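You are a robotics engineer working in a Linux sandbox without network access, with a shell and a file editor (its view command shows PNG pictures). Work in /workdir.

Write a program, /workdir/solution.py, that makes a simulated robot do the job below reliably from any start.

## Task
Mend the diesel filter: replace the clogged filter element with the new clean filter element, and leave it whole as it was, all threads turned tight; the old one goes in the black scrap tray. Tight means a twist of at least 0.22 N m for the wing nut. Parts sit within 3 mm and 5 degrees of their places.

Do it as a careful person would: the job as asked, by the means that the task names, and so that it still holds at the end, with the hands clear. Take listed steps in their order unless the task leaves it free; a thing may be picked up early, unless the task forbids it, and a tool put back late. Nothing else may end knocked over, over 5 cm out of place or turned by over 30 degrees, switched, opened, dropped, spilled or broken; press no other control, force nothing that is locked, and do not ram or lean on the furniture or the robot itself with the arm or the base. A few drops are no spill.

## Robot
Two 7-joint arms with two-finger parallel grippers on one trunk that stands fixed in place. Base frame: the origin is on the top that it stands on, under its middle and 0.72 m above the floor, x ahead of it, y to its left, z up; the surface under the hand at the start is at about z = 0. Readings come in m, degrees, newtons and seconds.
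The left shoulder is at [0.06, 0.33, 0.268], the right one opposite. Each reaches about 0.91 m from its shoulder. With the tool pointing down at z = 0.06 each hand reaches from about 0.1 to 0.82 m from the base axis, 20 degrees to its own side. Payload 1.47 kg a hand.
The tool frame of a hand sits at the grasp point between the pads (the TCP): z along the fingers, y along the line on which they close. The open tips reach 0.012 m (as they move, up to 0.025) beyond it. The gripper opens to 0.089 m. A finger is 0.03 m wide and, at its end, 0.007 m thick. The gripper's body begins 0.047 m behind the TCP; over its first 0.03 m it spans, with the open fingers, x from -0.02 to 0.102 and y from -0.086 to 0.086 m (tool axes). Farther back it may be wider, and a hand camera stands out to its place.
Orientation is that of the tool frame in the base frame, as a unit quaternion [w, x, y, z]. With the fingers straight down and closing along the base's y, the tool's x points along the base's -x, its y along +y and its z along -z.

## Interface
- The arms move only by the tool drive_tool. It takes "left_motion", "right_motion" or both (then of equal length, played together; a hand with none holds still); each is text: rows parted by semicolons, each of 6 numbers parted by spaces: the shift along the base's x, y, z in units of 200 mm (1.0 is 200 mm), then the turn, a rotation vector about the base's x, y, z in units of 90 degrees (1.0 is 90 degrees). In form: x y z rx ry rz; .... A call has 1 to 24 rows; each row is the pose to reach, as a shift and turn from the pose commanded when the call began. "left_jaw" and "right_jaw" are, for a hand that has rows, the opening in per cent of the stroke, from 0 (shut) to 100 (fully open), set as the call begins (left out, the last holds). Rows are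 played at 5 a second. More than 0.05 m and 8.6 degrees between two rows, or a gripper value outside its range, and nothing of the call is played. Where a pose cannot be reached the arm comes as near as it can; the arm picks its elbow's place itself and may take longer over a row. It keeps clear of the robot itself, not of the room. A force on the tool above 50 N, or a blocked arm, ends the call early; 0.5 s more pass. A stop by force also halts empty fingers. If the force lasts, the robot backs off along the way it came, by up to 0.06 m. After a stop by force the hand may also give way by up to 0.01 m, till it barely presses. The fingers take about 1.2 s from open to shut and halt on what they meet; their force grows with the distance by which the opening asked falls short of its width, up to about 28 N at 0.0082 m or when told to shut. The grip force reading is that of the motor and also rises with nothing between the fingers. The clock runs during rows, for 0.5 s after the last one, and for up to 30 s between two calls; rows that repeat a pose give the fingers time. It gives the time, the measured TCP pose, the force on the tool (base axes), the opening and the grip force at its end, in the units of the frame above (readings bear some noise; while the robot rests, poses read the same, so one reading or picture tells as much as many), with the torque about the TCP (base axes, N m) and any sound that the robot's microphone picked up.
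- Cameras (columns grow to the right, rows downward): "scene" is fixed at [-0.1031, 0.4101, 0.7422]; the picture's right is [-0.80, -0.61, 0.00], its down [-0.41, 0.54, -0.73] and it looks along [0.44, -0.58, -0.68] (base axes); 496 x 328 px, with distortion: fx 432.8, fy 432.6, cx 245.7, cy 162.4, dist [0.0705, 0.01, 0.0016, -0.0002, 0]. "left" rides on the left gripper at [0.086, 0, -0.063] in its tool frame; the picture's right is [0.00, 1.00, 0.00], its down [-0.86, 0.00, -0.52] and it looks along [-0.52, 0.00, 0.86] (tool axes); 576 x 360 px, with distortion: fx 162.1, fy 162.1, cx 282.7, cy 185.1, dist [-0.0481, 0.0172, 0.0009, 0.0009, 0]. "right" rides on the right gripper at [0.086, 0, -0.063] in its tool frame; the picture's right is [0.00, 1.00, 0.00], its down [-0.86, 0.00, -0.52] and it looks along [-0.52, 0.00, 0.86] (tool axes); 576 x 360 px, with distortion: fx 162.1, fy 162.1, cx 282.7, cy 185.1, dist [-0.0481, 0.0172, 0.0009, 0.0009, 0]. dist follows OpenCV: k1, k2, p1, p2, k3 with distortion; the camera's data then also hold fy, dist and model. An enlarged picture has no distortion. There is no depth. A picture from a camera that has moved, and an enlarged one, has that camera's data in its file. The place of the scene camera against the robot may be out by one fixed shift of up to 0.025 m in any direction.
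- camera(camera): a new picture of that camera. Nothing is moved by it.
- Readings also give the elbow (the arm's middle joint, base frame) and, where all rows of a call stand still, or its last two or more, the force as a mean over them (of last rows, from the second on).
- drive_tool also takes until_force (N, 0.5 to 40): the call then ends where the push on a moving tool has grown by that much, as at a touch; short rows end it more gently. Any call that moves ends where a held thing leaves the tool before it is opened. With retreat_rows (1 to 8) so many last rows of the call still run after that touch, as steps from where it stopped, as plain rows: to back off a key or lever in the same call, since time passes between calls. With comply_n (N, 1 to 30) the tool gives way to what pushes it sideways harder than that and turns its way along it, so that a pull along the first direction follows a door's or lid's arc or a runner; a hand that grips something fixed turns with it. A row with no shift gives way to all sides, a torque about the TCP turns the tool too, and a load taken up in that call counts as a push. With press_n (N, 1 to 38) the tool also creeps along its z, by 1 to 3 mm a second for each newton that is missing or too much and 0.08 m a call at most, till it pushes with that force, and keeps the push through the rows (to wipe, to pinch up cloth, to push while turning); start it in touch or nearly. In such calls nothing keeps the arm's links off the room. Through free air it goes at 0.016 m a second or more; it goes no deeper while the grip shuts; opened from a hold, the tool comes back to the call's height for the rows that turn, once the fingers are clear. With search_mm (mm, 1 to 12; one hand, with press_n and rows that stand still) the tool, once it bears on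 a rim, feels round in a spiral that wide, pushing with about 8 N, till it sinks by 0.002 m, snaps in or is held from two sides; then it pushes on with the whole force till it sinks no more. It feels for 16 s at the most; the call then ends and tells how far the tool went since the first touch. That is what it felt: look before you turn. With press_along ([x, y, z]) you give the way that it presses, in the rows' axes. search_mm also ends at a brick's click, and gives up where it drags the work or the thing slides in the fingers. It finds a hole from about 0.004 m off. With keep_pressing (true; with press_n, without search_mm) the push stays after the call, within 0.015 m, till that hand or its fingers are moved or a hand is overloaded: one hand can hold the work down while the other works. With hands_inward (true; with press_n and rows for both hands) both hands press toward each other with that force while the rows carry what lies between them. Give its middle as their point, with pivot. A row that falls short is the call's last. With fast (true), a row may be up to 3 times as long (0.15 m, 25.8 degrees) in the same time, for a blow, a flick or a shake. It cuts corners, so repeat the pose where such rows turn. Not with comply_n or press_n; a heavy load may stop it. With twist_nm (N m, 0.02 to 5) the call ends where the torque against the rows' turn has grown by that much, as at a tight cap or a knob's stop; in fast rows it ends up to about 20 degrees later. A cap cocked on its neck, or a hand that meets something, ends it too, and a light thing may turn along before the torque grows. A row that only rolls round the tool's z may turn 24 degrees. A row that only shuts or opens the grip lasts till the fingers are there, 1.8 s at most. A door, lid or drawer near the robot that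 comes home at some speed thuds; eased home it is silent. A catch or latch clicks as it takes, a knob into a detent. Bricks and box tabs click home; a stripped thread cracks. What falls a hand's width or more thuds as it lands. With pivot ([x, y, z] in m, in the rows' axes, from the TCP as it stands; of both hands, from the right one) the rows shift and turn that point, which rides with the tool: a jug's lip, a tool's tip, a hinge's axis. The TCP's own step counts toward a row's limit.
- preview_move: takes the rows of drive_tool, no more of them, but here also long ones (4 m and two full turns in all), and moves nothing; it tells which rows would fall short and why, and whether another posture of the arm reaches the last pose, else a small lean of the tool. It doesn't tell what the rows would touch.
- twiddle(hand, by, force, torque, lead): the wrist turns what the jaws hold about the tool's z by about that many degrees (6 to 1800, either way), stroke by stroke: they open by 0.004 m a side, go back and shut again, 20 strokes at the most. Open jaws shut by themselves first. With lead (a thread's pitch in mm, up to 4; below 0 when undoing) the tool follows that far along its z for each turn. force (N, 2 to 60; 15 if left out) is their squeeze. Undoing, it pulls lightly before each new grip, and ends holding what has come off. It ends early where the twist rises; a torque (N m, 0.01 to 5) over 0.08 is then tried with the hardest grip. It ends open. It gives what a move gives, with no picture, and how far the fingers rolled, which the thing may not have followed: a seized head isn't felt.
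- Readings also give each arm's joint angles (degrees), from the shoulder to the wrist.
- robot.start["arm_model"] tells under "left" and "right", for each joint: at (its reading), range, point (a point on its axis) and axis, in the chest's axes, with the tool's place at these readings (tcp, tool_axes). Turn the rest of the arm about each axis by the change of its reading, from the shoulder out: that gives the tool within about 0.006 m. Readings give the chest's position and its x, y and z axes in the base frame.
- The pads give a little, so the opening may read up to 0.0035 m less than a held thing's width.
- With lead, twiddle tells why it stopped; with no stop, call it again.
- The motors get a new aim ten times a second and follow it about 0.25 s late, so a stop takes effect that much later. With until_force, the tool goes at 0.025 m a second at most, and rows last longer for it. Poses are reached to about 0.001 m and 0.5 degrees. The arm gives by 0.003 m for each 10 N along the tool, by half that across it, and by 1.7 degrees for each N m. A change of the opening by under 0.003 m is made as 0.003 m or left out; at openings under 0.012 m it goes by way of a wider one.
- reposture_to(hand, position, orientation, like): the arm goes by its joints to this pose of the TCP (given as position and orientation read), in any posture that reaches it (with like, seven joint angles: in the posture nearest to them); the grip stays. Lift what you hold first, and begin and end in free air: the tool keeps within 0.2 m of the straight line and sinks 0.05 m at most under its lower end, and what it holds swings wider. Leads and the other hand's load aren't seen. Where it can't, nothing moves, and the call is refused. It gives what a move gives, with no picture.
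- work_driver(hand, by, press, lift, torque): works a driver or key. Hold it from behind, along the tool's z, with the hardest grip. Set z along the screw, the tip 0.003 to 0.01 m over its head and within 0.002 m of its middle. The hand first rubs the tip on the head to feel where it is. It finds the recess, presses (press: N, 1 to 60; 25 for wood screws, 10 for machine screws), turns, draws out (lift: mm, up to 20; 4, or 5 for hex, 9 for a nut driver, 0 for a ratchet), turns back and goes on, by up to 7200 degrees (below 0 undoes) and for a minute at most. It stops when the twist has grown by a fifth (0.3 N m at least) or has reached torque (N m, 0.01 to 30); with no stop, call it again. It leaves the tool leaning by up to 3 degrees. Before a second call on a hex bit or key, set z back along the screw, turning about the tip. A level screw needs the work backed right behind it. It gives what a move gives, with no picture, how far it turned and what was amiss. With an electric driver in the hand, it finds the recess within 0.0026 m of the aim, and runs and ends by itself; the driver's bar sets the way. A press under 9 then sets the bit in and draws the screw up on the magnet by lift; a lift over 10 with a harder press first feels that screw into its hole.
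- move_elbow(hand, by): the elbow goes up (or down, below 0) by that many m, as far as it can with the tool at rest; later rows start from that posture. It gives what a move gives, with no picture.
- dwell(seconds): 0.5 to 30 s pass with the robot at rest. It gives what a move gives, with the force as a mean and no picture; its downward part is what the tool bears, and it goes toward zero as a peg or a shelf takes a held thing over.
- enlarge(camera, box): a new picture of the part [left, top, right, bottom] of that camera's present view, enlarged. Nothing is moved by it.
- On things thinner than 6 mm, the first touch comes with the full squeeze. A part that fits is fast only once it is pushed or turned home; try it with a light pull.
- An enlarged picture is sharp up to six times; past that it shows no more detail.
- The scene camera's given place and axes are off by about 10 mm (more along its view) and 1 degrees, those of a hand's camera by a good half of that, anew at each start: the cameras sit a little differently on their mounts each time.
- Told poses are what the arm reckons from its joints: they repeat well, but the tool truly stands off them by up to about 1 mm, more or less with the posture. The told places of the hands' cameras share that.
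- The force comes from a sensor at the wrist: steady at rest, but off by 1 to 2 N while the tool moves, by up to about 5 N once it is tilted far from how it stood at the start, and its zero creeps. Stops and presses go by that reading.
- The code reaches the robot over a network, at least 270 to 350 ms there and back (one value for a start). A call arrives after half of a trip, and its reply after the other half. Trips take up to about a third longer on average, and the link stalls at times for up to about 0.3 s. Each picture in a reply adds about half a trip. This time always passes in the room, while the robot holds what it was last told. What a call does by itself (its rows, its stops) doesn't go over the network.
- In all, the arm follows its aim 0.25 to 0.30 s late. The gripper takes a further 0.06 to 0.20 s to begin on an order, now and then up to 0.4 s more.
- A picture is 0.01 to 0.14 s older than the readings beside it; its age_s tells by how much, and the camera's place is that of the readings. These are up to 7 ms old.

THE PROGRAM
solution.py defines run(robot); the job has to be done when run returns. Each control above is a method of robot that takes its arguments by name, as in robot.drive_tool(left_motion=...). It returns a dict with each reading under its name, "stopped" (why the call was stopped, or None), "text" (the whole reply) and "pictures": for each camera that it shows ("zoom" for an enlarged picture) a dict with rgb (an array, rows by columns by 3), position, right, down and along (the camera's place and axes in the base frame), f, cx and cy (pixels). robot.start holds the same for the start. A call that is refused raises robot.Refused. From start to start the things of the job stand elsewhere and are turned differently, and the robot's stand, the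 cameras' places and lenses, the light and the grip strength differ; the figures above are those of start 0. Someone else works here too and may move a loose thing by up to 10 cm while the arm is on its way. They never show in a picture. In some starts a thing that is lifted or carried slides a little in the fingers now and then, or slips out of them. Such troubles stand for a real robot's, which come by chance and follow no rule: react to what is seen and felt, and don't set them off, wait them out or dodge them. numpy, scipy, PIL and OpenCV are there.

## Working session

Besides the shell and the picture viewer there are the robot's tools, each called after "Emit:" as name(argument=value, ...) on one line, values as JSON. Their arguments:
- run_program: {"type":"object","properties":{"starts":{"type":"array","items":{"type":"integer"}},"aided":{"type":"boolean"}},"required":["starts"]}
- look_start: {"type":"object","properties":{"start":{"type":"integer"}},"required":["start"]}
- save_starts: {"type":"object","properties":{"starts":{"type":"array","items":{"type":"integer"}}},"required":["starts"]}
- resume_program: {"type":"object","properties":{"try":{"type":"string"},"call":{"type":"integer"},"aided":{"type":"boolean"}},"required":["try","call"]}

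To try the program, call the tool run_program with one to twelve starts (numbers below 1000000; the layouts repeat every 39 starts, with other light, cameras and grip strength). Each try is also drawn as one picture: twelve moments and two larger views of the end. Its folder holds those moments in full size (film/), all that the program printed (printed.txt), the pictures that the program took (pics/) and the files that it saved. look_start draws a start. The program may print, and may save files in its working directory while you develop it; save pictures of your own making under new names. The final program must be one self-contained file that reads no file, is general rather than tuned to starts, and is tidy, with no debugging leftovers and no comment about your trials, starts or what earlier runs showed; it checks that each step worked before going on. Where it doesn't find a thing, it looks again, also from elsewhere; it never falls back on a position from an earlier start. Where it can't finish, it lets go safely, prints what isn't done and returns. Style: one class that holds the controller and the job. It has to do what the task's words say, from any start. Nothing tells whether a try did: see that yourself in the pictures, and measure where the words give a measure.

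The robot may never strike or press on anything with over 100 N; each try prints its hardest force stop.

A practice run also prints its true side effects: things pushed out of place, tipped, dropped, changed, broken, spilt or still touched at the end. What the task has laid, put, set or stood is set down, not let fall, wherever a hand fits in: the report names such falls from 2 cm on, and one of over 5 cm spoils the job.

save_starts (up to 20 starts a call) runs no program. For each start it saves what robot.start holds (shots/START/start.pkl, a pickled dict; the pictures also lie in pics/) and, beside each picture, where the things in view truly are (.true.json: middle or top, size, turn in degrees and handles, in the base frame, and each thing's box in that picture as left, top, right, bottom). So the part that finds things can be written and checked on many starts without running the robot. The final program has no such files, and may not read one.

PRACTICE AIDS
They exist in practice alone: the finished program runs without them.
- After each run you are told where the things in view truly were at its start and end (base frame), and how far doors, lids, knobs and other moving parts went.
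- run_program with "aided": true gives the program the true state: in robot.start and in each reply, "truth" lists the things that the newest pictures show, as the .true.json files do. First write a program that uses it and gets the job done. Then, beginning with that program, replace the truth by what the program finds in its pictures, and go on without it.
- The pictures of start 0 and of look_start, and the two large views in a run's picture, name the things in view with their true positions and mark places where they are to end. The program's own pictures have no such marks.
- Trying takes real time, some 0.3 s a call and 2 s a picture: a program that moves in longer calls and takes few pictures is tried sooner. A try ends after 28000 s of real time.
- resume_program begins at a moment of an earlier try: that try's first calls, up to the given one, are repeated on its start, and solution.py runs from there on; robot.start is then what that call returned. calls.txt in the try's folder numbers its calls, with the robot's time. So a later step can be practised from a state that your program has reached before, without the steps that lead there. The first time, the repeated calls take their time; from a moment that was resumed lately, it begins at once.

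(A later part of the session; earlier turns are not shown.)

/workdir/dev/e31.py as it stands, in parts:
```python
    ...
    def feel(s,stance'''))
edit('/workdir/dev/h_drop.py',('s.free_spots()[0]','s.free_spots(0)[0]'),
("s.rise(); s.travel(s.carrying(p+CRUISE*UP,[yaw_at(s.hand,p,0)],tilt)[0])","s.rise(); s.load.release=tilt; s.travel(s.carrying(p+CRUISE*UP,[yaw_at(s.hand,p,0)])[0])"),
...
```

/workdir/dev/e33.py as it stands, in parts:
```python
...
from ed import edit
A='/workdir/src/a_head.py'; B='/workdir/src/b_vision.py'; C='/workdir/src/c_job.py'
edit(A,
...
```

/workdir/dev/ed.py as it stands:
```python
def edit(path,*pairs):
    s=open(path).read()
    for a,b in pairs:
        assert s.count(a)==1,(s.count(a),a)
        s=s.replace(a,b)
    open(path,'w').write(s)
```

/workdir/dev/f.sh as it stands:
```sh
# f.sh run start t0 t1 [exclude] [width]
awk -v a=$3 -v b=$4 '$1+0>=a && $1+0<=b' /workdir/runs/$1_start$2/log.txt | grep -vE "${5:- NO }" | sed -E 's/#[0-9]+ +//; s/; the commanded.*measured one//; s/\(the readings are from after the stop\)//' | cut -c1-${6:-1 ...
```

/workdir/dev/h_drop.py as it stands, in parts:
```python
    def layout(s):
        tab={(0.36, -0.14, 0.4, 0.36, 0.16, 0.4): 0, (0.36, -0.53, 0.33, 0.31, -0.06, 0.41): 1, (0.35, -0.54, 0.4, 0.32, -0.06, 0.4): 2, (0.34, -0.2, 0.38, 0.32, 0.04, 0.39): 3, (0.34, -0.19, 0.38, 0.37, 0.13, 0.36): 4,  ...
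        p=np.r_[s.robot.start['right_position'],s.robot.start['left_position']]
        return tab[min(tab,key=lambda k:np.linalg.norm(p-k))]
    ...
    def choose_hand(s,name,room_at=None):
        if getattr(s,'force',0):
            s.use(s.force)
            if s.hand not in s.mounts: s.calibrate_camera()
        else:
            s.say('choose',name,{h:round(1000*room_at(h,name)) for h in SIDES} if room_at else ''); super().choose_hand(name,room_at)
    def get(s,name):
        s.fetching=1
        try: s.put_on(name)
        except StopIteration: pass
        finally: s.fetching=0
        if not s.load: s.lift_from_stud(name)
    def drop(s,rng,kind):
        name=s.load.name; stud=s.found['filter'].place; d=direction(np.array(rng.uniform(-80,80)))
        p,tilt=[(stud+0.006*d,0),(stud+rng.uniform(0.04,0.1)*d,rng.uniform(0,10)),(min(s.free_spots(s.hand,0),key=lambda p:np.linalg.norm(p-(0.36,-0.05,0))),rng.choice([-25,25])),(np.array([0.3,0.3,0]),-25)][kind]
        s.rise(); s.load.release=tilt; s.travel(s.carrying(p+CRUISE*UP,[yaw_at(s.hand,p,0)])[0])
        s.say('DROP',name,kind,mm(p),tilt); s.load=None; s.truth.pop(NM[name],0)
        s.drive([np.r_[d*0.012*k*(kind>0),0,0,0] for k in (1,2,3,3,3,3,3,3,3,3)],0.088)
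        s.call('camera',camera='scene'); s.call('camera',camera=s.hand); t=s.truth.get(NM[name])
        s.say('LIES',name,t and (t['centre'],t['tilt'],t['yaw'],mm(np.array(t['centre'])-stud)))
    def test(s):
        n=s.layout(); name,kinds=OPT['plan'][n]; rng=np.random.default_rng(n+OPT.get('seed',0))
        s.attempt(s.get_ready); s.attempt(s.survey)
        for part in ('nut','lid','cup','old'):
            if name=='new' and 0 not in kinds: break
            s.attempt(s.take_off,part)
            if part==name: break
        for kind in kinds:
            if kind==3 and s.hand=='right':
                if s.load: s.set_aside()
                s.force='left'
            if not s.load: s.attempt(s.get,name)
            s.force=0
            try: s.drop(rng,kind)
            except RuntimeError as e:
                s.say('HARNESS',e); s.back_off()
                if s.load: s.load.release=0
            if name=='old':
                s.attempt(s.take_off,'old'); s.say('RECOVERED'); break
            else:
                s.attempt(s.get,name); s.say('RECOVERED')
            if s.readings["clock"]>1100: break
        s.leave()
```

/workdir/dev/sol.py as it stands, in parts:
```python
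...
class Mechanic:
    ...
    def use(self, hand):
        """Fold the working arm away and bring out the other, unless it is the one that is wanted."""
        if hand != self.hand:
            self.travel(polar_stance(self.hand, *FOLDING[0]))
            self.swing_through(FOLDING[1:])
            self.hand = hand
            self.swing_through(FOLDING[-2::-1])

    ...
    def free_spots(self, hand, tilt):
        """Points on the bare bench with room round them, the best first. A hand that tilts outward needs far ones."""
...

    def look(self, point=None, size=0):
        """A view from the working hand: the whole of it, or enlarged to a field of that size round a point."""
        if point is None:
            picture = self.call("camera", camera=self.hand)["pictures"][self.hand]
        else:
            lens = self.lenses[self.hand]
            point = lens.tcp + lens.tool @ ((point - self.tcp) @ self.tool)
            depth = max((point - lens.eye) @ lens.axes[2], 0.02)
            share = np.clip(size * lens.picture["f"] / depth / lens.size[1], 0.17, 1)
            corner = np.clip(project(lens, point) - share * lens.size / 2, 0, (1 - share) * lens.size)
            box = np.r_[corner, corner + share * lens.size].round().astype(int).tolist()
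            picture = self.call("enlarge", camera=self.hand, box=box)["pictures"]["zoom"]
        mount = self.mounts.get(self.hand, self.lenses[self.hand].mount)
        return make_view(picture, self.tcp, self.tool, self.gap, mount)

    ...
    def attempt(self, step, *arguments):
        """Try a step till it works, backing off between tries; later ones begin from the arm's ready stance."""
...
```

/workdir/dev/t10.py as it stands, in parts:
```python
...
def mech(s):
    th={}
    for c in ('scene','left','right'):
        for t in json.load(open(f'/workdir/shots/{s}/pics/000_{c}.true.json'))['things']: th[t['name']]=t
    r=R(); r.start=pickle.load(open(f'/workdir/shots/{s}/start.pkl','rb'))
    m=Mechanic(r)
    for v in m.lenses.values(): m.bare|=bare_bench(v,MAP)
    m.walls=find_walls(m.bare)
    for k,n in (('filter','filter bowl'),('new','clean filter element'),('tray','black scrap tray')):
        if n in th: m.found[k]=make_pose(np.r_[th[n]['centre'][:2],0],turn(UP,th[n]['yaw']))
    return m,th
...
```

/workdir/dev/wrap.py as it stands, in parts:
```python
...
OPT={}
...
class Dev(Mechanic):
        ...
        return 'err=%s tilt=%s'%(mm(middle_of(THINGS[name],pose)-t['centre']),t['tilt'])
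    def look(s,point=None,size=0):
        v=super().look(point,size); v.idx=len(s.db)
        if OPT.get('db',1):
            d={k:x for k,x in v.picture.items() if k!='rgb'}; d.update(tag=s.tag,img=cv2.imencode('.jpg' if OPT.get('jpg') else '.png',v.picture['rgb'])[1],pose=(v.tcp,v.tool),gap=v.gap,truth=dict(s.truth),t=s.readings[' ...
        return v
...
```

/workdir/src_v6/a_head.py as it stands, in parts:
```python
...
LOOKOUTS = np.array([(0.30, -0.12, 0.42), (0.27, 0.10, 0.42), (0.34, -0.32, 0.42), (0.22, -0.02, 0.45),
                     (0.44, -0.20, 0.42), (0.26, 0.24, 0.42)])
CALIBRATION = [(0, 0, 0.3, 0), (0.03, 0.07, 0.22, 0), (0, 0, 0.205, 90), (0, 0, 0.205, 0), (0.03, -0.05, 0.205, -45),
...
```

```bash
cd /workdir && sh dev/f.sh 037 166 440 540 | cut -c1-170 | head -50; sh dev/f.sh 037 183 440 1100 | cut -c1-170 | head -60
```

```text
 441 fit[42] filter ok s=0.64 c=0.54 [177.9 -40.8 0.0] y98 t0 err=[-0.1 0.2 -0.0] tilt=0
 441 fit[42] lid ok s=0.58 c=0.95 [177.9 -40.8 45.9] y98 t0 err=[-0.1 0.2 -0.6] tilt=0
 447 feel 3 to z 145.5 free p=[178.0 -40.3 145.1] yaw=-110 roll=-2 tilt=-0 F=[0.1 0.4 0. ] Tz=0.00 gap=48.8 j3=-2
 450 shut p=[178.0 -40.4 145.2] yaw=-110 roll=-2 tilt=0 F=[ 0.4 -0.1  0.4] Tz=-0.02 gap=29.7 j3=-1
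 450 fit[43] lid ok s=0.52 c=0.85 [177.8 -40.7 46.0] y98 t0 err=[-0.2 0.3 -0.5] tilt=0
 450 load [-0.7 -0.6 99.2]
 453 feel 15 to z 160.2 free p=[178.1 -41.4 160.3] yaw=-110 roll=-2 tilt=1 F=[-0.1 -0.1 -3. ] Tz=-0.01 gap=29.7 j3=-2
 456 set_aside
 456 easiest right [370.5 -370.8 99.4] roll 10 tilt 0 merit 35
 456 set_down
 461 elbow [ 21.6 -35.7 -22.4 136.8 -13.2  77.4  23.4]
 464 elbow [ 11.  -29.8 -17.3 150.  -10.   59.3  18.4]
 468 feel 6 to z 119.4 free p=[370.2 -370.7 119.2] yaw=-197 roll=10 tilt=-0 F=[ 0.3  0.4 -2.9] Tz=0.00 gap=29.7 j3=-19
 471 feel 2.5 to z 91.4 TOUCH p=[370.9 -371.0 99.6] yaw=-197 roll=10 tilt=-0 F=[ 0.3  0.6 -2.6] Tz=0.00 gap=29.0 j3=-20
 474 fit[44] lid ok s=0.62 c=0.97 [370.7 -370.2 0.0] y-0 t0 err=[-0.3 0.8 -0.5] tilt=0
 474 put_on lid
 474 choose lid {'right': 35, 'left': 35}
 474 use right
 474 fetch lid
 474 pick_up lid
 474 hold fitting [370.7 -370.2 99.5] roll 2 tilt 0 release 0 merit 35.0
 481 fit[45] lid ok s=0.62 c=0.97 [370.8 -370.4 0.0] y0 t0 err=[-0.2 0.6 -0.5] tilt=0
 487 feel 3 to z 99.5 free p=[371.1 -370.2 99.2] yaw=-189 roll=2 tilt=-0 F=[-0.1  0.6 -0.3] Tz=0.00 gap=54.1 j3=-20
 489 shut p=[371.3 -370.2 99.3] yaw=-189 roll=1 tilt=0 F=[ 0.2  1.1 -0.4] Tz=0.00 gap=30.0 j3=-20
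 489 fit[46] lid ok s=0.60 c=0.87 [370.3 -369.8 0.0] y11 t0 err=[-0.7 0.2 -0.5] tilt=0
 489 load [-1.6 -0.2 99.3]
 491 slip_on_stud
 499 swung p=[368.4 -86.0 284.6] yaw=-141 roll=-0 tilt=25 F=[ 0.   0.5 -2.9] Tz=-0.02 gap=30.0 j3=1 [ 37.5 -35.1   0.6 147.9   1.   42.3  -1. ]
 500 DROP lid 2 [400.0 -60.0 0.0] 25
 503 KEY heard thud
 503 LIES lid ([0.664, 0.191, 0.035], 94, 10.0, '[486.1 231.8 35.0]')
 503 put_on lid
 508 elbow [ 54.5 -33.5  10.8 137.5   5.7  75.5  -7.8]
 517 recognise lid
 520 recognise lid
 524 recognise lid
 530 recognise lid
 535 recognise lid
 535 FAIL put_on the lid is not to be seen p=[439.3 -199.5 420.5] yaw=-180 roll=19 tilt=-0 F=[ 0.2  0.7 -0.4] Tz=0.00 gap=49.5 j3=1
 535 back_off
 442 shut p=[329.2 -189.1 26.7] yaw=-310 roll=68 tilt=0 F=[-0.3  0.2  0.5] Tz=0.00 gap=18.0 j3=22
 442 fit[41] nut ok s=0.56 c=0.50 [329.7 -188.5 -0.0] y50 t0 err=[2.7 1.5 -0.5] tilt=0
 442 load [-0.9 0.1 26.7]
 444 slip_on_stud
 452 DROP nut 3 [300.0 300.0 0.0] -25
 455 KEY heard thud
 455 LIES nut ([0.156, 0.341, 0.009], 90, 29.0, '[-66.5 283.6 9.0]')
 455 put_on nut
 468 recognise nut
 468 fit[55] nut ok s=0.32 c=0.65 [198.5 14.3 16.0] y-105 t90 err=[31.4 -323.7 7.0] tilt=90
 593 recognise nut
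 698 recognise nut
 804 recognise nut
 804 fit[95] nut ok s=0.32 c=0.50 [186.9 32.4 16.0] y-39 t90 err=[23.7 -317.5 7.0] tilt=90
 892 recognise nut
 892 fit[101] nut ok s=0.33 c=0.97 [149.4 304.2 9.0] y128 t90 err=[2.5 -29.7 -0.0] tilt=90
 997 recognise nut
 997 choose nut {'right': 35, 'left': -17}
 997 use left
 997 fetch nut
 997 pick_up nut
 997 hold moving [161.0 313.0 36.9] roll 30 tilt -33 release -33 merit -3.8
1092 FAIL pick_up the wing nut is not where it was p=[184.1 293.7 83.5] yaw=-220 roll=24 tilt=-33 F=[ 0.3  0.4 -2.9] Tz=0.06 gap=70.0 j3=0
1092 back_off
```

View /workdir/runs/037_start166/film.png

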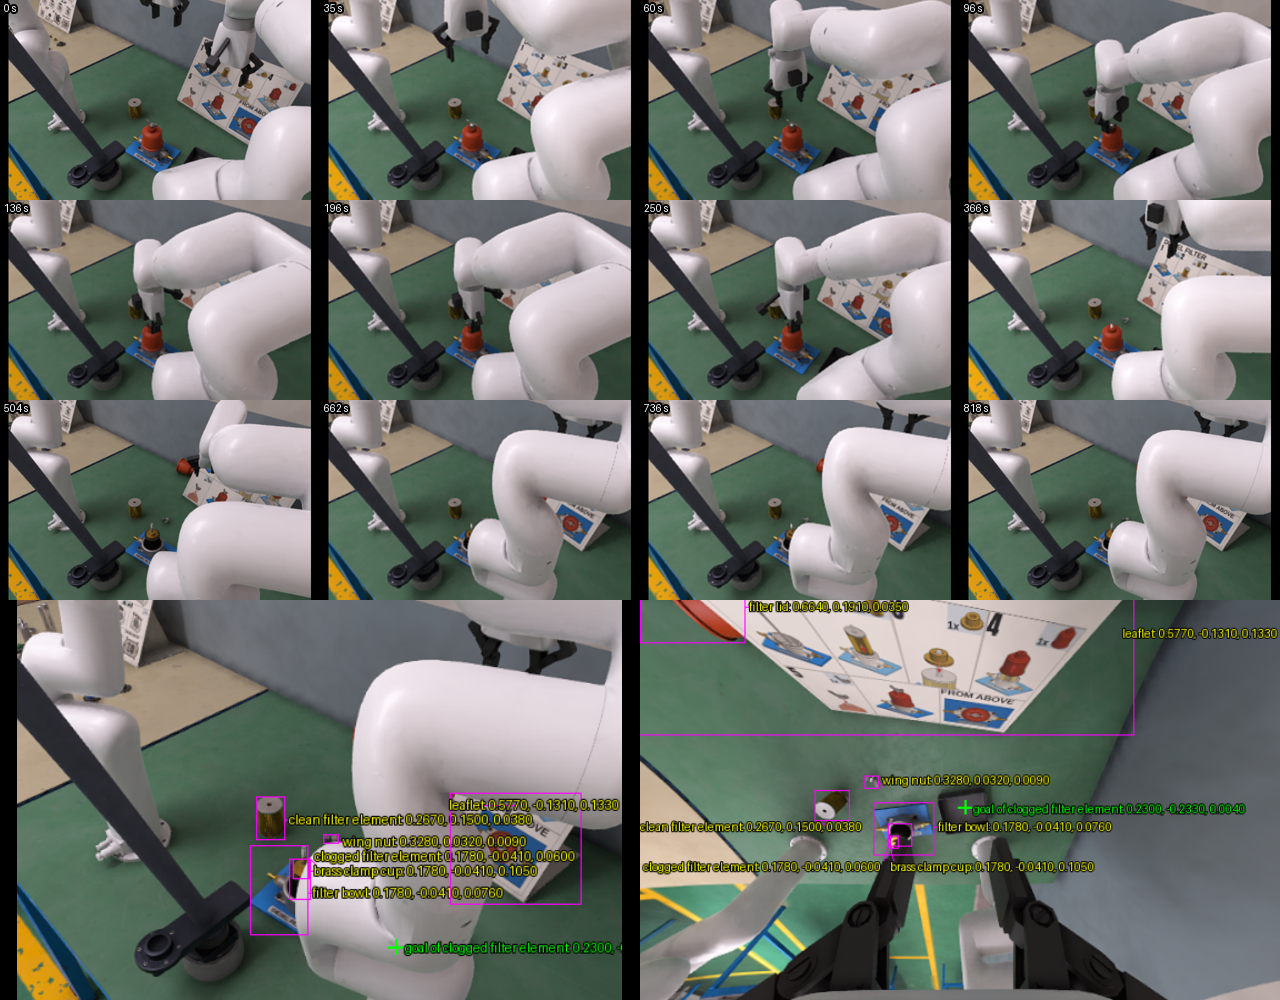

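```bash
cd /workdir && python3 - <<'E'
import sys,re; sys.path.insert(0,'dev')
from ed import edit
from t10 import mech
edit('src/a_head.py',('''                     (0.44, -0.20, 0.42), (0.26, 0.24, 0.42)])''','''                     (0.44, -0.20, 0.42), (0.26, 0.24, 0.42), (0.48, 0.12, 0.38), (0.48, -0.52, 0.38)])'''))
tab={}
for s in range(39):
    m,th=mech(s); tab[tuple(th['filter bowl']['centre'][:2])+tuple(th['clean filter element']['centre'][:2])]=s
h=open('dev/h_drop.py').read()
h=re.sub(r"        tab=\{.*\n.*\n","        tab=%r\n        p=np.r_[s.truth['filter bowl']['centre'][:2],s.truth['clean filter element']['centre'][:2]]\n"%tab,h,count=1)
h=h.replace("(np.array([0.3,0.3,0]),-25)","(min(s.free_spots(s.hand,0),key=lambda p:np.linalg.norm(p-(0.4,0.2,0))),rng.choice([-25,25]))")
h=h.replace("            s.use(s.force)\n","            s.use(s.force); s.force=0\n")
h=h.replace("            if name=='old':\n","            if kind==3: s.force='left'\n            if name=='old':\n")
h=h.replace("        n=s.layout(); name,kinds=OPT['plan'][n]; rng=np.random.default_rng(n+OPT.get('seed',0))\n        s.attempt(s.get_ready); s.attempt(s.survey)\n","        s.attempt(s.get_ready); s.attempt(s.survey)\n        n=s.layout(); name,kinds=OPT['plan'][n]; rng=np.random.default_rng(n+OPT.get('seed',0))\n")
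h+='''    def look(s,point=None,size=0):
        if s.readings['clock']>1600: raise KeyError('harness time is up')
        return s._look(point,size)
'''.replace('def look','def look2')+"Dev._look=Dev.look; Dev.look=Dev.look2\n"
open('dev/h_drop.py','w').write(h)
E
cut -c1-200 dev/h_drop.py
python3 dev/build.py dev "dict(jpg=1,main='test',seed=77,plan={5:('nut',[2,1,2]),7:('cup',[2,2,1]),10:('new',[2,1,2]),11:('lid',[2,1,2]),14:('nut',[3,3,2]),17:('new',[2,2,1]),25:('nut',[2,2,1]),27:('nut',[3,3,2]),36:('cup',[2,1,2]),37:('lid',[2,2,1]),38:('cup',[3,3,2]),9:('new',[3,3,2])})" dev/h_drop.py
```

```text
    def layout(s):
        tab={(0.197, 0.002, 0.344, 0.205): 0, (0.332, -0.25, 0.052, -0.139): 1, (0.135, -0.161, 0.088, 0.077): 2, (0.196, -0.031, 0.286, 0.177): 3, (0.162, 0.014, 0.347, 0.088): 4, (0.196, -0.139, 0.2
        p=np.r_[s.truth['filter bowl']['centre'][:2],s.truth['clean filter element']['centre'][:2]]
        return tab[min(tab,key=lambda k:np.linalg.norm(p-k))]
    def slip_on_stud(s):
        if getattr(s,'fetching',0): raise StopIteration
        return super().slip_on_stud()
    def choose_hand(s,name,room_at=None):
        if getattr(s,'force',0):
            s.use(s.force); s.force=0
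            if s.hand not in s.mounts: s.calibrate_camera()
        else:
            s.say('choose',name,{h:round(1000*room_at(h,name)) for h in SIDES} if room_at else ''); super().choose_hand(name,room_at)
    def get(s,name):
        s.fetching=1
        try: s.put_on(name)
        except StopIteration: pass
        finally: s.fetching=0
        if not s.load: s.lift_from_stud(name)
    def drop(s,rng,kind):
        name=s.load.name; stud=s.found['filter'].place; d=direction(np.array(rng.uniform(-80,80)))
        p,tilt=[(stud+0.006*d,0),(stud+rng.uniform(0.04,0.1)*d,rng.uniform(0,10)),(min(s.free_spots(s.hand,0),key=lambda p:np.linalg.norm(p-(0.36,-0.05,0))),rng.choice([-25,25])),(min(s.free_spots(s.h
        s.rise(); s.load.release=tilt; s.travel(s.carrying(p+CRUISE*UP,[yaw_at(s.hand,p,0)])[0])
        s.say('DROP',name,kind,mm(p),tilt); s.load=None; s.truth.pop(NM[name],0)
        s.drive([np.r_[d*0.012*k*(kind>0),0,0,0] for k in (1,2,3,3,3,3,3,3,3,3)],0.088)
        s.call('camera',camera='scene'); s.call('camera',camera=s.hand); t=s.truth.get(NM[name])
        s.say('LIES',name,t and (t['centre'],t['tilt'],t['yaw'],mm(np.array(t['centre'])-stud)))
    def test(s):
        s.attempt(s.get_ready); s.attempt(s.survey)
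        n=s.layout(); name,kinds=OPT['plan'][n]; rng=np.random.default_rng(n+OPT.get('seed',0))
        for part in ('nut','lid','cup','old'):
            if name=='new' and 0 not in kinds: break
            s.attempt(s.take_off,part)
            if part==name: break
        for kind in kinds:
            if kind==3 and s.hand=='right':
                if s.load: s.set_aside()
                s.force='left'
            if not s.load: s.attempt(s.get,name)
            s.force=0
            try: s.drop(rng,kind)
            except RuntimeError as e:
                s.say('HARNESS',e); s.back_off()
                if s.load: s.load.release=0
            if kind==3: s.force='left'
            if name=='old':
                s.attempt(s.take_off,'old'); s.say('RECOVERED'); break
            else:
                s.attempt(s.get,name); s.say('RECOVERED')
            if s.readings["clock"]>1100: break
        s.leave()
    def look2(s,point=None,size=0):
        if s.readings['clock']>1600: raise KeyError('harness time is up')
        return s._look(point,size)
Dev._look=Dev.look; Dev.look=Dev.look2
```

Emit:
run_program(starts=[161,163,166,167,170,173,181,183,192,193,194,165], aided=true)

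```text
start 161: the program ran to its end; ended at 1185 s after 440 calls; force stops 0; side effects: none; picture: runs/038_start161/film.png
truly, at the start (base frame, m): filter bowl middle [0.196, -0.139, 0.076], turned -92.0 degrees; clean filter element middle [0.215, 0.031, 0.038], turned -29.0 degrees; filter lid middle [0.196, -0.139, 0.091], turned -92.0 degrees; wing nut middle [0.196, -0.139, 0.147], turned -92.0 degrees; scrap top [0.319, -0.341, 0.004], turned -60.0 degrees; leaflet middle [0.586, -0.134, 0.133], turned -75.0 degrees; black scrap tray middle [0.319, -0.341, 0.02], turned -60.0 degrees
truly, at the end (base frame, m): filter bowl middle [0.196, -0.139, 0.076], turned -92.0 degrees; clean filter element middle [0.215, 0.031, 0.038], turned -29.0 degrees; filter lid middle [0.196, -0.139, 0.091], turned -92.0 degrees; wing nut middle [0.35, 0.041, 0.012], turned -137.0 degrees; scrap top [0.319, -0.341, 0.004], turned -60.0 degrees; leaflet middle [0.587, -0.134, 0.133], turned -76.0 degrees

start 163: the program ran to its end; ended at 727 s after 376 calls; force stops 0; side effects: ff cup was dropped, not set down; picture: runs/038_start163/film.png
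truly, at the start (base frame, m): filter bowl middle [0.236, -0.167, 0.076], turned -5.0 degrees; clean filter element middle [0.196, 0.006, 0.038], turned 75.0 degrees; filter lid middle [0.236, -0.167, 0.091], turned -5.0 degrees; wing nut middle [0.236, -0.167, 0.147], turned -5.0 degrees; scrap top [0.325, -0.495, 0.004], turned -119.0 degrees; leaflet middle [0.583, -0.311, 0.133], turned -106.0 degrees; black scrap tray middle [0.325, -0.495, 0.02], turned -119.0 degrees
truly, at the end (base frame, m): filter bowl middle [0.236, -0.167, 0.076], turned -5.0 degrees; clean filter element middle [0.196, 0.006, 0.038], turned 75.0 degrees; brass clamp cup middle [0.461, 0.06, 0.008], turned -28.0 degrees; filter lid middle [0.321, 0.041, 0.045], turned 9.0 degrees; wing nut middle [0.41, -0.06, 0.012], turned 28.0 degrees; clogged filter element middle [0.236, -0.167, 0.06], turned -5.0 degrees; scrap top [0.325, -0.495, 0.004], turned -119.0 degrees

start 166: the program ran to its end; ended at 265 s after 151 calls; force stops 0; side effects: ff element was dropped, not set down; picture: runs/038_start166/film.png
truly, at the start (base frame, m): filter bowl middle [0.178, -0.041, 0.076], turned -82.0 degrees; clean filter element middle [0.267, 0.15, 0.038], turned -166.0 degrees; filter lid middle [0.178, -0.041, 0.091], turned -82.0 degrees; wing nut middle [0.178, -0.041, 0.147], turned -82.0 degrees; scrap top [0.23, -0.233, 0.004], turned -80.0 degrees; leaflet middle [0.551, -0.128, 0.133], turned -93.0 degrees; black scrap tray middle [0.23, -0.233, 0.02], turned -80.0 degrees
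truly, at the end (base frame, m):

start 167: the program ran to its end; ended at 773 s after 366 calls; force stops 0; side effects: ff lid was dropped, not set down; picture: runs/038_start167/film.png
truly, at the start (base frame, m): filter bowl middle [0.212, -0.012, 0.076], turned -74.0 degrees; clean filter element middle [0.161, 0.148, 0.038], turned -39.0 degrees; filter lid middle [0.212, -0.012, 0.091], turned -74.0 degrees; wing nut middle [0.212, -0.012, 0.147], turned -74.0 degrees; scrap top [0.241, -0.246, 0.004], turned -59.0 degrees; leaflet middle [0.555, -0.101, 0.133], turned -89.0 degrees; black scrap tray middle [0.241, -0.246, 0.02], turned -59.0 degrees
truly, at the end (base frame, m): filter bowl middle [0.212, -0.012, 0.076], turned -74.0 degrees; clean filter element middle [0.16, 0.147, 0.038], turned -38.0 degrees; brass clamp cup middle [0.212, -0.012, 0.105], turned -74.0 degrees; filter lid middle [0.271, 0.22, 0.045], turned 159.0 degrees; wing nut middle [0.185, 0.181, 0.012], turned -76.0 degrees; clogged filter element middle [0.211, -0.012, 0.06], turned -74.0 degrees; scrap top [0.241, -0.246, 0.004], turned -59.0 degrees

start 170: the program ran to its end; ended at 1615 s after 501 calls; force stops 0; side effects: none; picture: runs/038_start170/film.png
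truly, at the start (base frame, m): filter bowl middle [0.277, 0.112, 0.076], turned -146.0 degrees; clean filter element middle [0.187, 0.334, 0.038], turned -49.0 degrees; filter lid middle [0.277, 0.112, 0.091], turned -146.0 degrees; wing nut middle [0.277, 0.112, 0.147], turned -146.0 degrees; scrap top [0.124, -0.154, 0.004], turned -71.0 degrees; leaflet middle [0.551, -0.018, 0.133], turned -77.0 degrees
truly, at the end (base frame, m): filter bowl middle [0.277, 0.112, 0.076], turned -146.0 degrees; clean filter element middle [0.187, 0.334, 0.038], turned -49.0 degrees; filter lid middle [0.277, 0.112, 0.091], turned -146.0 degrees; wing nut middle [0.321, -0.09, 0.012], turned -127.0 degrees; scrap top [0.124, -0.154, 0.004], turned -71.0 degrees; black scrap tray middle [0.124, -0.154, 0.02], turned -71.0 degrees; leaflet middle [0.571, 0.008, 0.133], turned -96.0 degrees

start 173: the program ran to its end; ended at 298 s after 159 calls; force stops 0; side effects: none; picture: runs/038_start173/film.png
truly, at the start (base frame, m): filter bowl middle [0.148, -0.15, 0.076], turned -116.0 degrees; clean filter element middle [0.303, -0.233, 0.038], turned 44.0 degrees; filter lid middle [0.148, -0.15, 0.091], turned -116.0 degrees; wing nut middle [0.148, -0.15, 0.147], turned -116.0 degrees; scrap top [0.278, -0.417, 0.004], turned -102.0 degrees; black scrap tray middle [0.278, -0.417, 0.02], turned -102.0 degrees; leaflet middle [0.612, -0.118, 0.133], turned -81.0 degrees
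truly, at the end (base frame, m): filter bowl middle [0.148, -0.15, 0.076], turned -116.0 degrees; clean filter element middle [0.19, 0.051, 0.038], turned -95.0 degrees; filter lid middle [0.148, -0.15, 0.091], turned -116.0 degrees; wing nut middle [0.148, -0.15, 0.147], turned -116.0 degrees; scrap top [0.278, -0.417, 0.004], turned -102.0 degrees

start 181: the program ran to its end; ended at 810 s after 345 calls; force stops 0; side effects: none; picture: runs/038_start181/film.png
truly, at the start (base frame, m): filter bowl middle [0.224, -0.175, 0.076], turned -45.0 degrees; clean filter element middle [0.147, 0.006, 0.038], turned 156.0 degrees; filter lid middle [0.224, -0.175, 0.091], turned -45.0 degrees; wing nut middle [0.224, -0.175, 0.147], turned -45.0 degrees; scrap top [0.235, -0.392, 0.004], turned -109.0 degrees; black scrap tray middle [0.235, -0.392, 0.02], turned -109.0 degrees
truly, at the end (base frame, m): filter bowl middle [0.224, -0.175, 0.076], turned -45.0 degrees; clean filter element middle [0.147, 0.006, 0.038], turned 156.0 degrees; filter lid middle [0.224, -0.175, 0.091], turned -45.0 degrees; wing nut middle [0.31, 0.01, 0.012], turned -136.0 degrees; scrap top [0.235, -0.392, 0.004], turned -109.0 degrees; leaflet middle [0.656, -0.101, 0.133], turned -92.0 degrees

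start 183: the program ran to its end; ended at 890 s after 382 calls; force stops 0; side effects: none; picture: runs/038_start183/film.png
truly, at the start (base frame, m): filter bowl middle [0.222, 0.057, 0.076], turned -105.0 degrees; clean filter element middle [0.215, 0.264, 0.038], turned 47.0 degrees; filter lid middle [0.222, 0.057, 0.091], turned -105.0 degrees; wing nut middle [0.222, 0.057, 0.147], turned -105.0 degrees; leaflet middle [0.502, 0.131, 0.133], turned -89.0 degrees
truly, at the end (base frame, m): filter bowl middle [0.222, 0.057, 0.076], turned -105.0 degrees; clean filter element middle [0.23, -0.15, 0.038], turned 122.0 degrees; filter lid middle [0.222, 0.057, 0.091], turned -105.0 degrees; wing nut middle [0.361, -0.16, 0.012], turned 19.0 degrees; scrap top [0.022, -0.167, 0.004], turned -54.0 degrees; leaflet middle [0.502, 0.131, 0.133], turned -89.0 degrees

start 192: the program ran to its end; ended at 652 s after 323 calls; force stops 0; side effects: ff cup was dropped, not set down; picture: runs/038_start192/film.png
truly, at the start (base frame, m): filter bowl middle [0.26, -0.084, 0.076], turned 14.0 degrees; clean filter element middle [0.171, 0.045, 0.038], turned 155.0 degrees; filter lid middle [0.26, -0.084, 0.091], turned 14.0 degrees; wing nut middle [0.26, -0.084, 0.147], turned 14.0 degrees; scrap top [0.369, -0.273, 0.004], turned -74.0 degrees; black scrap tray middle [0.369, -0.273, 0.02], turned -74.0 degrees; leaflet middle [0.563, 0.142, 0.133], turned -45.0 degrees
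truly, at the end (base frame, m): filter bowl middle [0.259, -0.084, 0.076], turned 14.0 degrees; clean filter element middle [0.171, 0.045, 0.038], turned 155.0 degrees; brass clamp cup middle [0.551, -0.279, 0.008], turned 16.0 degrees; filter lid middle [0.479, -0.12, 0.045], turned 0.0 degrees; wing nut middle [0.26, 0.12, 0.012], turned 76.0 degrees; clogged filter element middle [0.259, -0.084, 0.06], turned 14.0 degrees; scrap top [0.369, -0.273, 0.004], turned -74.0 degrees; black scrap tray middle [0.369, -0.273, 0.02], turned -74.0 degrees

start 193: the program ran to its end; ended at 684 s after 313 calls; force stops 0; side effects: none; picture: runs/038_start193/film.png
truly, at the start (base frame, m): filter bowl middle [0.204, -0.149, 0.076], turned -77.0 degrees; clean filter element middle [0.191, 0.05, 0.038], turned 26.0 degrees; filter lid middle [0.204, -0.149, 0.091], turned -77.0 degrees; wing nut middle [0.204, -0.149, 0.147], turned -77.0 degrees; scrap top [0.224, -0.369, 0.004], turned -92.0 degrees; black scrap tray middle [0.224, -0.369, 0.02], turned -92.0 degrees; leaflet middle [0.529, -0.156, 0.133], turned -91.0 degrees
truly, at the end (base frame, m): filter bowl middle [0.204, -0.149, 0.076], turned -76.0 degrees; clean filter element middle [0.159, 0.054, 0.038], turned -61.0 degrees; brass clamp cup middle [0.204, -0.149, 0.105], turned -76.0 degrees; filter lid middle [-0.082, -0.75, 0.034], turned 179.0 degrees; wing nut middle [0.326, 0.019, 0.012], turned -142.0 degrees; clogged filter element middle [0.204, -0.149, 0.06], turned -76.0 degrees; scrap top [0.224, -0.369, 0.004], turned -92.0 degrees; leaflet middle [0.529, -0.156, 0.133], turned -91.0 degrees

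start 194: the program ran to its end; ended at 485 s after 250 calls; force stops 0; side effects: none; picture: runs/038_start194/film.png
truly, at the start (base frame, m): filter bowl middle [0.178, -0.032, 0.076], turned -115.0 degrees; clean filter element middle [0.194, 0.156, 0.038], turned -51.0 degrees; filter lid middle [0.178, -0.032, 0.091], turned -115.0 degrees; wing nut middle [0.178, -0.032, 0.147], turned -115.0 degrees; scrap top [0.245, -0.286, 0.004], turned -118.0 degrees; leaflet middle [0.505, -0.03, 0.133], turned -87.0 degrees; black scrap tray middle [0.245, -0.286, 0.02], turned -118.0 degrees
truly, at the end (base frame, m): filter bowl middle [0.178, -0.033, 0.076], turned -115.0 degrees; clean filter element middle [0.194, 0.156, 0.038], turned -51.0 degrees; brass clamp cup middle [0.365, -0.467, 0.008], turned 167.0 degrees; filter lid middle [0.341, -0.129, 0.045], turned -114.0 degrees; wing nut middle [0.441, -0.359, 0.012], turned 177.0 degrees; clogged filter element middle [0.178, -0.032, 0.06], turned -115.0 degrees; scrap top [0.245, -0.286, 0.004], turned -118.0 degrees; black scrap tray middle [0.245, -0.286, 0.02], turned -118.0 degrees; leaflet middle [0.505, -0.03, 0.133], turned -87.0 degrees

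start 165: the program ran to its end; ended at 511 s after 255 calls; force stops 0; side effects: ff element was dropped, not set down; picture: runs/038_start165/film.png
truly, at the start (base frame, m): filter bowl middle [0.177, 0.005, 0.076], turned -70.0 degrees; clean filter element middle [0.095, 0.185, 0.038], turned -51.0 degrees; filter lid middle [0.177, 0.005, 0.091], turned -70.0 degrees; wing nut middle [0.177, 0.005, 0.147], turned -70.0 degrees; leaflet middle [0.486, 0.144, 0.133], turned -80.0 degrees
truly, at the end (base frame, m): filter bowl middle [0.177, 0.005, 0.076], turned -70.0 degrees; clean filter element middle [0.311, -0.15, 0.038], turned 83.0 degrees; filter lid middle [0.177, 0.005, 0.091], turned -70.0 degrees; wing nut middle [0.177, 0.005, 0.147], turned -70.0 degrees; scrap top [0.091, -0.192, 0.004], turned -90.0 degrees; black scrap tray middle [0.091, -0.192, 0.02], turned -90.0 degrees; leaflet middle [0.486, 0.144, 0.133], turned -80.0 degrees
```

```bash
cd /workdir; for s in 161 163 166 167 170 173 181 183 192 193 194 165; do echo "== $s"; grep -E "DROP|LIES|RECOV|FAIL|HARNESS|leant|Error|END|STOP|easiest.*tilt [1-9]|TIGHT -[2-9]" runs/038_start$s/log.txt | sed -E 's/#[0-9]+ +//; s/; the commanded.*measured one//; s/F=.*//' | cut -c1-170; done
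```

```text
== 161
 350 DROP nut 2 [370.0 -30.0 0.0] 25
 353 LIES nut ([0.42, 0.054, 0.009], 90, 176.0, '[223.5 192.4 9.0]')
 563 easiest right [427.9 -600.9 21.0] roll 0 tilt 60 merit 35
 618 RECOVERED
 628 DROP nut 1 [289.7 -162.7 0.0] 2.2396854673250677
 631 LIES nut ([0.466, -0.209, 0.009], 90, -82.0, '[269.5 -70.6 9.0]')
 766 easiest right [361.7 111.9 38.1] roll -0 tilt 33 merit 35
 816 easiest right [431.2 -603.7 24.4] roll -0 tilt 60 merit 35
 842 FAIL set_down the wing nut is not where it was p=[392.7 -575.3 53.2] yaw=-217 roll=0 tilt=60 
 992 RECOVERED
1003 DROP nut 2 [370.0 -30.0 0.0] 25
1006 LIES nut ([0.42, 0.084, 0.009], 90, -37.0, '[223.5 222.4 9.0]')
1101 easiest right [428.2 -600.9 20.0] roll 0 tilt 60 merit 35
1157 RECOVERED
END real 1412 cpu 420 elbow-wall 0.201 right calibrate_camera 46 elbow-dev 0.148 right calibrate_camera 46
== 163
 413 DROP cup 2 [460.0 60.0 0.0] 25
 416 LIES cup ([0.462, 0.062, 0.008], 0, 13.0, '[226.5 228.9 8.0]')
 453 RECOVERED
 460 DROP cup 2 [460.0 60.0 0.0] 25
 463 LIES cup None
 496 easiest right [478.2 30.4 29.3] roll 0 tilt 24 merit 35
 586 easiest left [517.8 86.4 20.9] roll -0 tilt 50 merit 35
 627 STOP stopped in row 4 (left hand): the held thing left the tool
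 627 FAIL pick_up the part has slipped from the fingers p=[523.7 84.3 49.6] yaw=-204 roll=-3 tilt=-0 
 661 RECOVERED
 668 DROP cup 1 [309.6 -218.3 0.0] 2.1597574468331784
 671 LIES cup ([0.311, -0.219, 0.016], 0, -77.0, '[75.7 -52.2 16.0]')
 704 RECOVERED
END real 733 cpu 43 elbow-wall 0.304 right calibrate_camera 39 elbow-dev 0.157 right unscrew_nut 60
== 166
 109 DROP new 2 [380.0 -80.0 0.0] 25
 112 LIES new ([0.344, -0.113, 0.038], 0, 162.0, '[165.7 -72.2 38.0]')
 150 RECOVERED
 160 DROP new 1 [228.6 -51.1 0.0] 5.391038005879389
 163 LIES new None
 196 RECOVERED
 203 DROP new 2 [380.0 -80.0 0.0] 25
 206 LIES new None
 243 RECOVERED
END real 209 cpu 13 elbow-wall 0.186 right calibrate_camera 20 elbow-dev 0.09 right calibrate_camera 25
== 167
 359 DROP lid 2 [400.0 -40.0 0.0] 25
 362 LIES lid ([0.378, 0.154, 0.035], 94, -97.0, '[166.0 165.9 35.0]')
 413 easiest right [267.5 214.6 42.9] roll 0 tilt 20 merit 35
 506 easiest left [515.4 231.0 47.2] roll 0 tilt 60 merit 31
 549 RECOVERED
 557 DROP lid 1 [254.7 9.3 0.0] 1.728293012707507
 560 LIES lid ([0.293, 0.283, 0.036], 93, -10.0, '[80.8 294.4 36.0]')
 606 easiest left [517.0 231.6 46.8] roll 0 tilt 60 merit 31
 650 RECOVERED
 659 DROP lid 2 [410.0 -70.0 0.0] -25
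 661 HARNESS the arm could not follow its way
 710 easiest left [515.9 231.3 46.7] roll 0 tilt 60 merit 31
 751 RECOVERED
END real 809 cpu 58 elbow-wall 0.203 right use 219 elbow-dev 0.091 right calibrate_camera 19
== 170
 355 FAIL pick_up the wing nut is not where it was p=[320.4 -89.0 81.2] yaw=-327 roll=89 tilt=-0 
 405 STOP stopped in row 1 (left hand): the held thing left the tool
 405 HARNESS the part has slipped from the fingers
 560 easiest right [518.8 -388.7 24.4] roll -0 tilt 60 merit 35
 573 STOP stopped (right hand): the held thing left the tool
 575 FAIL set_down the part has slipped from the fingers p=[518.1 -388.4 114.7] yaw=-187 roll=0 tilt=60 
 869 TIGHT -20 right [535.7 -249.5 90.5] [-310.  -20.]
 894 FAIL pick_up the open fingers have met something p=[541.2 -244.2 69.2] yaw=-310 roll=140 tilt=-20 
 947 FAIL pick_up the open fingers have met something p=[540.0 -247.2 50.3] yaw=-300 roll=130 tilt=-20 
 949 TIGHT -22 right [539.9 -247.2 50.3] [-300.   -20.2]
 991 FAIL pick_up the open fingers have met something p=[526.2 -243.1 63.1] yaw=-170 roll=1 tilt=33 
1043 STOP stopped in row 1 (right hand): the held thing left the tool
1043 FAIL pick_up the part has slipped from the fingers p=[543.3 -245.3 41.8] yaw=-310 roll=140 tilt=-20 
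1045 TIGHT -23 right [543.4 -245.4 41.7] [-310.5  -20.3]
1068 TIGHT -24 right [545.0 -251.1 143.4] [-270.  -20.]
1096 TIGHT -30 right [551.0 -224.6 97.8] [-269.9  -20.2]
1108 STOP stopped in row 8 (right hand): the held thing left the tool
1108 FAIL set_down the part has slipped from the fingers p=[348.2 -101.7 128.4] yaw=-253 roll=111 tilt=-20 
1215 easiest right [519.1 -378.8 24.8] roll 0 tilt 60 merit 35
1227 STOP stopped in row 5 (right hand): the held thing left the tool
1227 FAIL set_down the part has slipped from the fingers p=[519.6 -379.0 119.3] yaw=-186 roll=-0 tilt=60 
1596 RECOVERED
    if s.readings['clock']>1600: raise KeyError('harness time is up')
KeyError: 'harness time is up'
END real 1872 cpu 691 elbow-wall 0.168 right set_down 404 elbow-dev 0.08 right pick_up 350
== 173
 107 STOP stopped in row 6 (right hand): the held thing left the tool
 107 HARNESS the part has slipped from the fingers
 140 RECOVERED
 149 DROP new 2 [360.0 -50.0 0.0] -25
 151 LIES new ([0.425, -0.018, 0.038], 0, 59.0, '[277.4 131.8 38.0]')
 188 RECOVERED
 191 STOP stopped in row 10 (right hand): the held thing left the tool
 191 HARNESS the part has slipped from the fingers
 277 RECOVERED
END real 235 cpu 24 elbow-wall 0.277 right calibrate_camera 26 elbow-dev 0.14 right calibrate_camera 42
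== 181
 358 DROP nut 2 [370.0 -30.0 0.0] -25
 361 LIES nut ([0.284, -0.138, 0.009], 90, -106.0, '[60.1 37.1 9.0]')
 458 easiest right [625.4 -545.2 20.7] roll -0 tilt 60 merit 33
 516 RECOVERED
 530 DROP nut 2 [370.0 -30.0 0.0] 25
 533 LIES nut ([0.462, 0.05, 0.012], 0, -138.0, '[238.1 225.1 12.0]')
 675 RECOVERED
 684 DROP nut 1 [234.3 -121.5 0.0] 1.0929626043933605
 686 LIES nut ([0.26, -0.1, 0.012], 0, -133.0, '[36.1 75.1 12.0]')
 715 FAIL pick_up the open fingers have met something p=[260.2 -99.7 38.6] yaw=-133 roll=2 tilt=0 
 786 RECOVERED
END real 1006 cpu 193 elbow-wall 0.293 right calibrate_camera 32 elbow-dev 0.161 right unscrew_nut 63
== 183
 402 STOP stopped in row 9 (left hand): the held thing left the tool
 402 HARNESS the part has slipped from the fingers
 443 RECOVERED
 453 DROP nut 3 [340.0 230.0 0.0] -25
 456 LIES nut ([0.255, 0.252, 0.014], 36, -7.0, '[32.3 194.5 14.0]')
 510 FAIL pick_up the open fingers have met something p=[257.0 252.1 29.0] yaw=-214 roll=12 tilt=-0 
 512 TIGHT -24 left [257.0 252.1 29.0] [-213.7   -0.1]
 554 FAIL pick_up the open fingers have met something p=[255.1 252.4 28.3] yaw=-213 roll=104 tilt=-0 
 556 TIGHT -26 right [255.0 252.4 28.2] [-212.5   -0.1]
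 598 STOP stopped in row 3 (right hand): the held thing left the tool
 598 FAIL pick_up the part has slipped from the fingers p=[257.9 250.3 55.7] yaw=-40 roll=-69 tilt=33 
 725 STOP stopped in row 4 (right hand): the held thing left the tool
 725 FAIL pick_up the part has slipped from the fingers p=[244.0 261.0 52.4] yaw=-150 roll=42 tilt=-0 
 786 RECOVERED
 796 DROP nut 2 [350.0 -110.0 0.0] -25
 799 LIES nut ([0.364, -0.094, 0.012], 0, -109.0, '[141.3 -151.5 12.0]')
 862 RECOVERED
END real 965 cpu 143 elbow-wall 0.162 right pick_up 358 elbow-dev 0.087 right set_down 162
== 192
 396 FAIL pick_up the fingers have missed their hold p=[580.9 -219.8 30.5] yaw=-165 roll=-3 tilt=0 
 398 TIGHT -29 right [580.9 -219.8 30.4] [-164.9    0.1]
 406 FAIL pick_up the clamp cup is not where it was p=[580.8 -220.0 84.5] yaw=-235 roll=67 tilt=-0 
 456 TIGHT -24 right [439.5 39.3 232.9] [-135.8  -25. ]
 462 DROP cup 2 [430.0 30.0 0.0] -25
 464 LIES cup ([0.416, 0.033, 0.008], 0, 26.0, '[155.9 117.0 8.0]')
 464 TIGHT -23 right [452.9 5.5 232.1] [-135.8  -25. ]
 499 RECOVERED
 510 DROP cup 1 [359.4 -95.2 0.0] 4.9672949918490374
 512 LIES cup ([0.368, -0.094, 0.012], 13, 167.0, '[107.9 -10.0 12.0]')
 550 FAIL pick_up the open fingers have met something p=[373.7 -93.3 35.1] yaw=-81 roll=-62 tilt=0 
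 552 TIGHT -27 right [373.7 -93.4 35.0] [-80.5   0.4]
 573 RECOVERED
 583 TIGHT -23 right [437.3 41.1 235.6] [-135.8  -25. ]
 589 DROP cup 2 [430.0 30.0 0.0] -25
 592 LIES cup ([0.415, 0.035, 0.008], 0, -98.0, '[154.9 119.0 8.0]')
 592 TIGHT -28 right [447.9 6.4 234.4] [-135.9  -24.8]
 627 RECOVERED
END real 693 cpu 39 elbow-wall 0.463 right set_down 320 elbow-dev 0.095 right calibrate_camera 19
== 193
 391 DROP lid 2 [400.0 120.0 0.0] -25
 393 HARNESS the arm could not follow its way
 450 easiest right [317.0 143.8 40.8] roll -0 tilt 33 merit 35
 460 STOP stopped in row 10 (right hand): the held thing left the tool
 460 FAIL set_down the part has slipped from the fingers p=[322.0 139.3 354.4] yaw=-129 roll=9 tilt=2 
 553 easiest right [586.2 -538.5 47.3] roll -0 tilt 60 merit 35
 564 STOP stopped in row 12 (right hand): the held thing left the tool
 564 FAIL set_down the part has slipped from the fingers p=[586.4 -538.6 355.0] yaw=-202 roll=0 tilt=0 
 615 FAIL put_on the lid is not to be seen p=[479.4 -520.3 379.9] yaw=-180 roll=-25 tilt=-0 
 658 FAIL pick_up there is no room to take the lid p=[439.1 -199.7 419.9] yaw=-180 roll=19 tilt=0 
 668 FAIL pick_up there is no room to take the lid p=[320.2 -180.2 419.6] yaw=-150 roll=0 tilt=-0 
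 674 FAIL pick_up there is no room to take the lid p=[320.4 -180.3 420.5] yaw=-150 roll=0 tilt=-0 
 679 FAIL pick_up there is no room to take the lid p=[320.4 -180.3 420.5] yaw=-150 roll=0 tilt=-0 
 684 FAIL pick_up there is no room to take the lid p=[320.4 -180.3 420.5] yaw=-150 roll=0 tilt=-0 
    s.attempt(s.get,name); s.say('RECOVERED')
    raise RuntimeError(f"there is no room to take the {THINGS[name].label}")
RuntimeError: there is no room to take the lid
END real 713 cpu 54 elbow-wall 0.263 right calibrate_camera 23 elbow-dev 0.156 right unscrew_nut 57
== 194
 460 FAIL pick_up the fingers have missed their hold p=[358.1 -451.8 42.2] yaw=-250 roll=1 tilt=33 
 462 TIGHT -21 left [353.5 -443.5 36.8] [-249.9   32.8]
 465 FAIL back_off reposture_to was refused: it found no way there; nothing moved p=[352.4 -438.2 206.3] yaw=-250 roll=1 tilt=33 
 469 FAIL back_off reposture_to was refused: it found no way there; nothing moved p=[352.2 -437.4 205.5] yaw=-250 roll=1 tilt=33 
 472 FAIL back_off reposture_to was refused: it found no way there; nothing moved p=[352.1 -437.4 205.4] yaw=-250 roll=1 tilt=33 
 475 FAIL back_off reposture_to was refused: it found no way there; nothing moved p=[352.2 -437.4 205.4] yaw=-250 roll=1 tilt=33 
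 478 FAIL back_off reposture_to was refused: it found no way there; nothing moved p=[352.2 -437.4 205.4] yaw=-250 roll=1 tilt=33 
 481 FAIL back_off reposture_to was refused: it found no way there; nothing moved p=[352.1 -437.4 205.4] yaw=-250 roll=1 tilt=33 
 484 FAIL back_off reposture_to was refused: it found no way there; nothing moved p=[352.2 -437.4 205.3] yaw=-250 roll=1 tilt=33 
    raise RuntimeError(f"{control} was refused: {refusal}") from refusal
RuntimeError: reposture_to was refused: it found no way there; nothing moved
END real 532 cpu 27 elbow-wall 0.237 right calibrate_camera 20 elbow-dev 0.103 right set_down 189
== 165
 146 DROP new 3 [320.0 140.0 0.0] -25
 149 LIES new ([0.333, 0.1, 0.038], 0, -18.0, '[155.3 94.5 38.0]')
 184 RECOVERED
 192 DROP new 3 [320.0 140.0 0.0] -25
 195 LIES new ([0.112, 0.227, 0.026], 90, -10.0, '[-65.7 221.5 26.0]')
 221 FAIL pick_up the clean element is not where it was p=[106.7 193.3 82.4] yaw=-280 roll=29 tilt=-33 
 266 easiest left [377.8 -176.9 36.4] roll -0 tilt 33 merit 35
 384 easiest right [504.0 -192.4 45.5] roll -0 tilt 60 merit 35
 432 RECOVERED
 440 DROP new 2 [360.0 -90.0 0.0] 25
 443 LIES new ([0.377, -0.081, 0.038], 0, -122.0, '[199.5 -86.4 38.0]')
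 485 RECOVERED
END real 414 cpu 32 elbow-wall 0.149 right  220 elbow-dev 0.109 left pick_up 124
```

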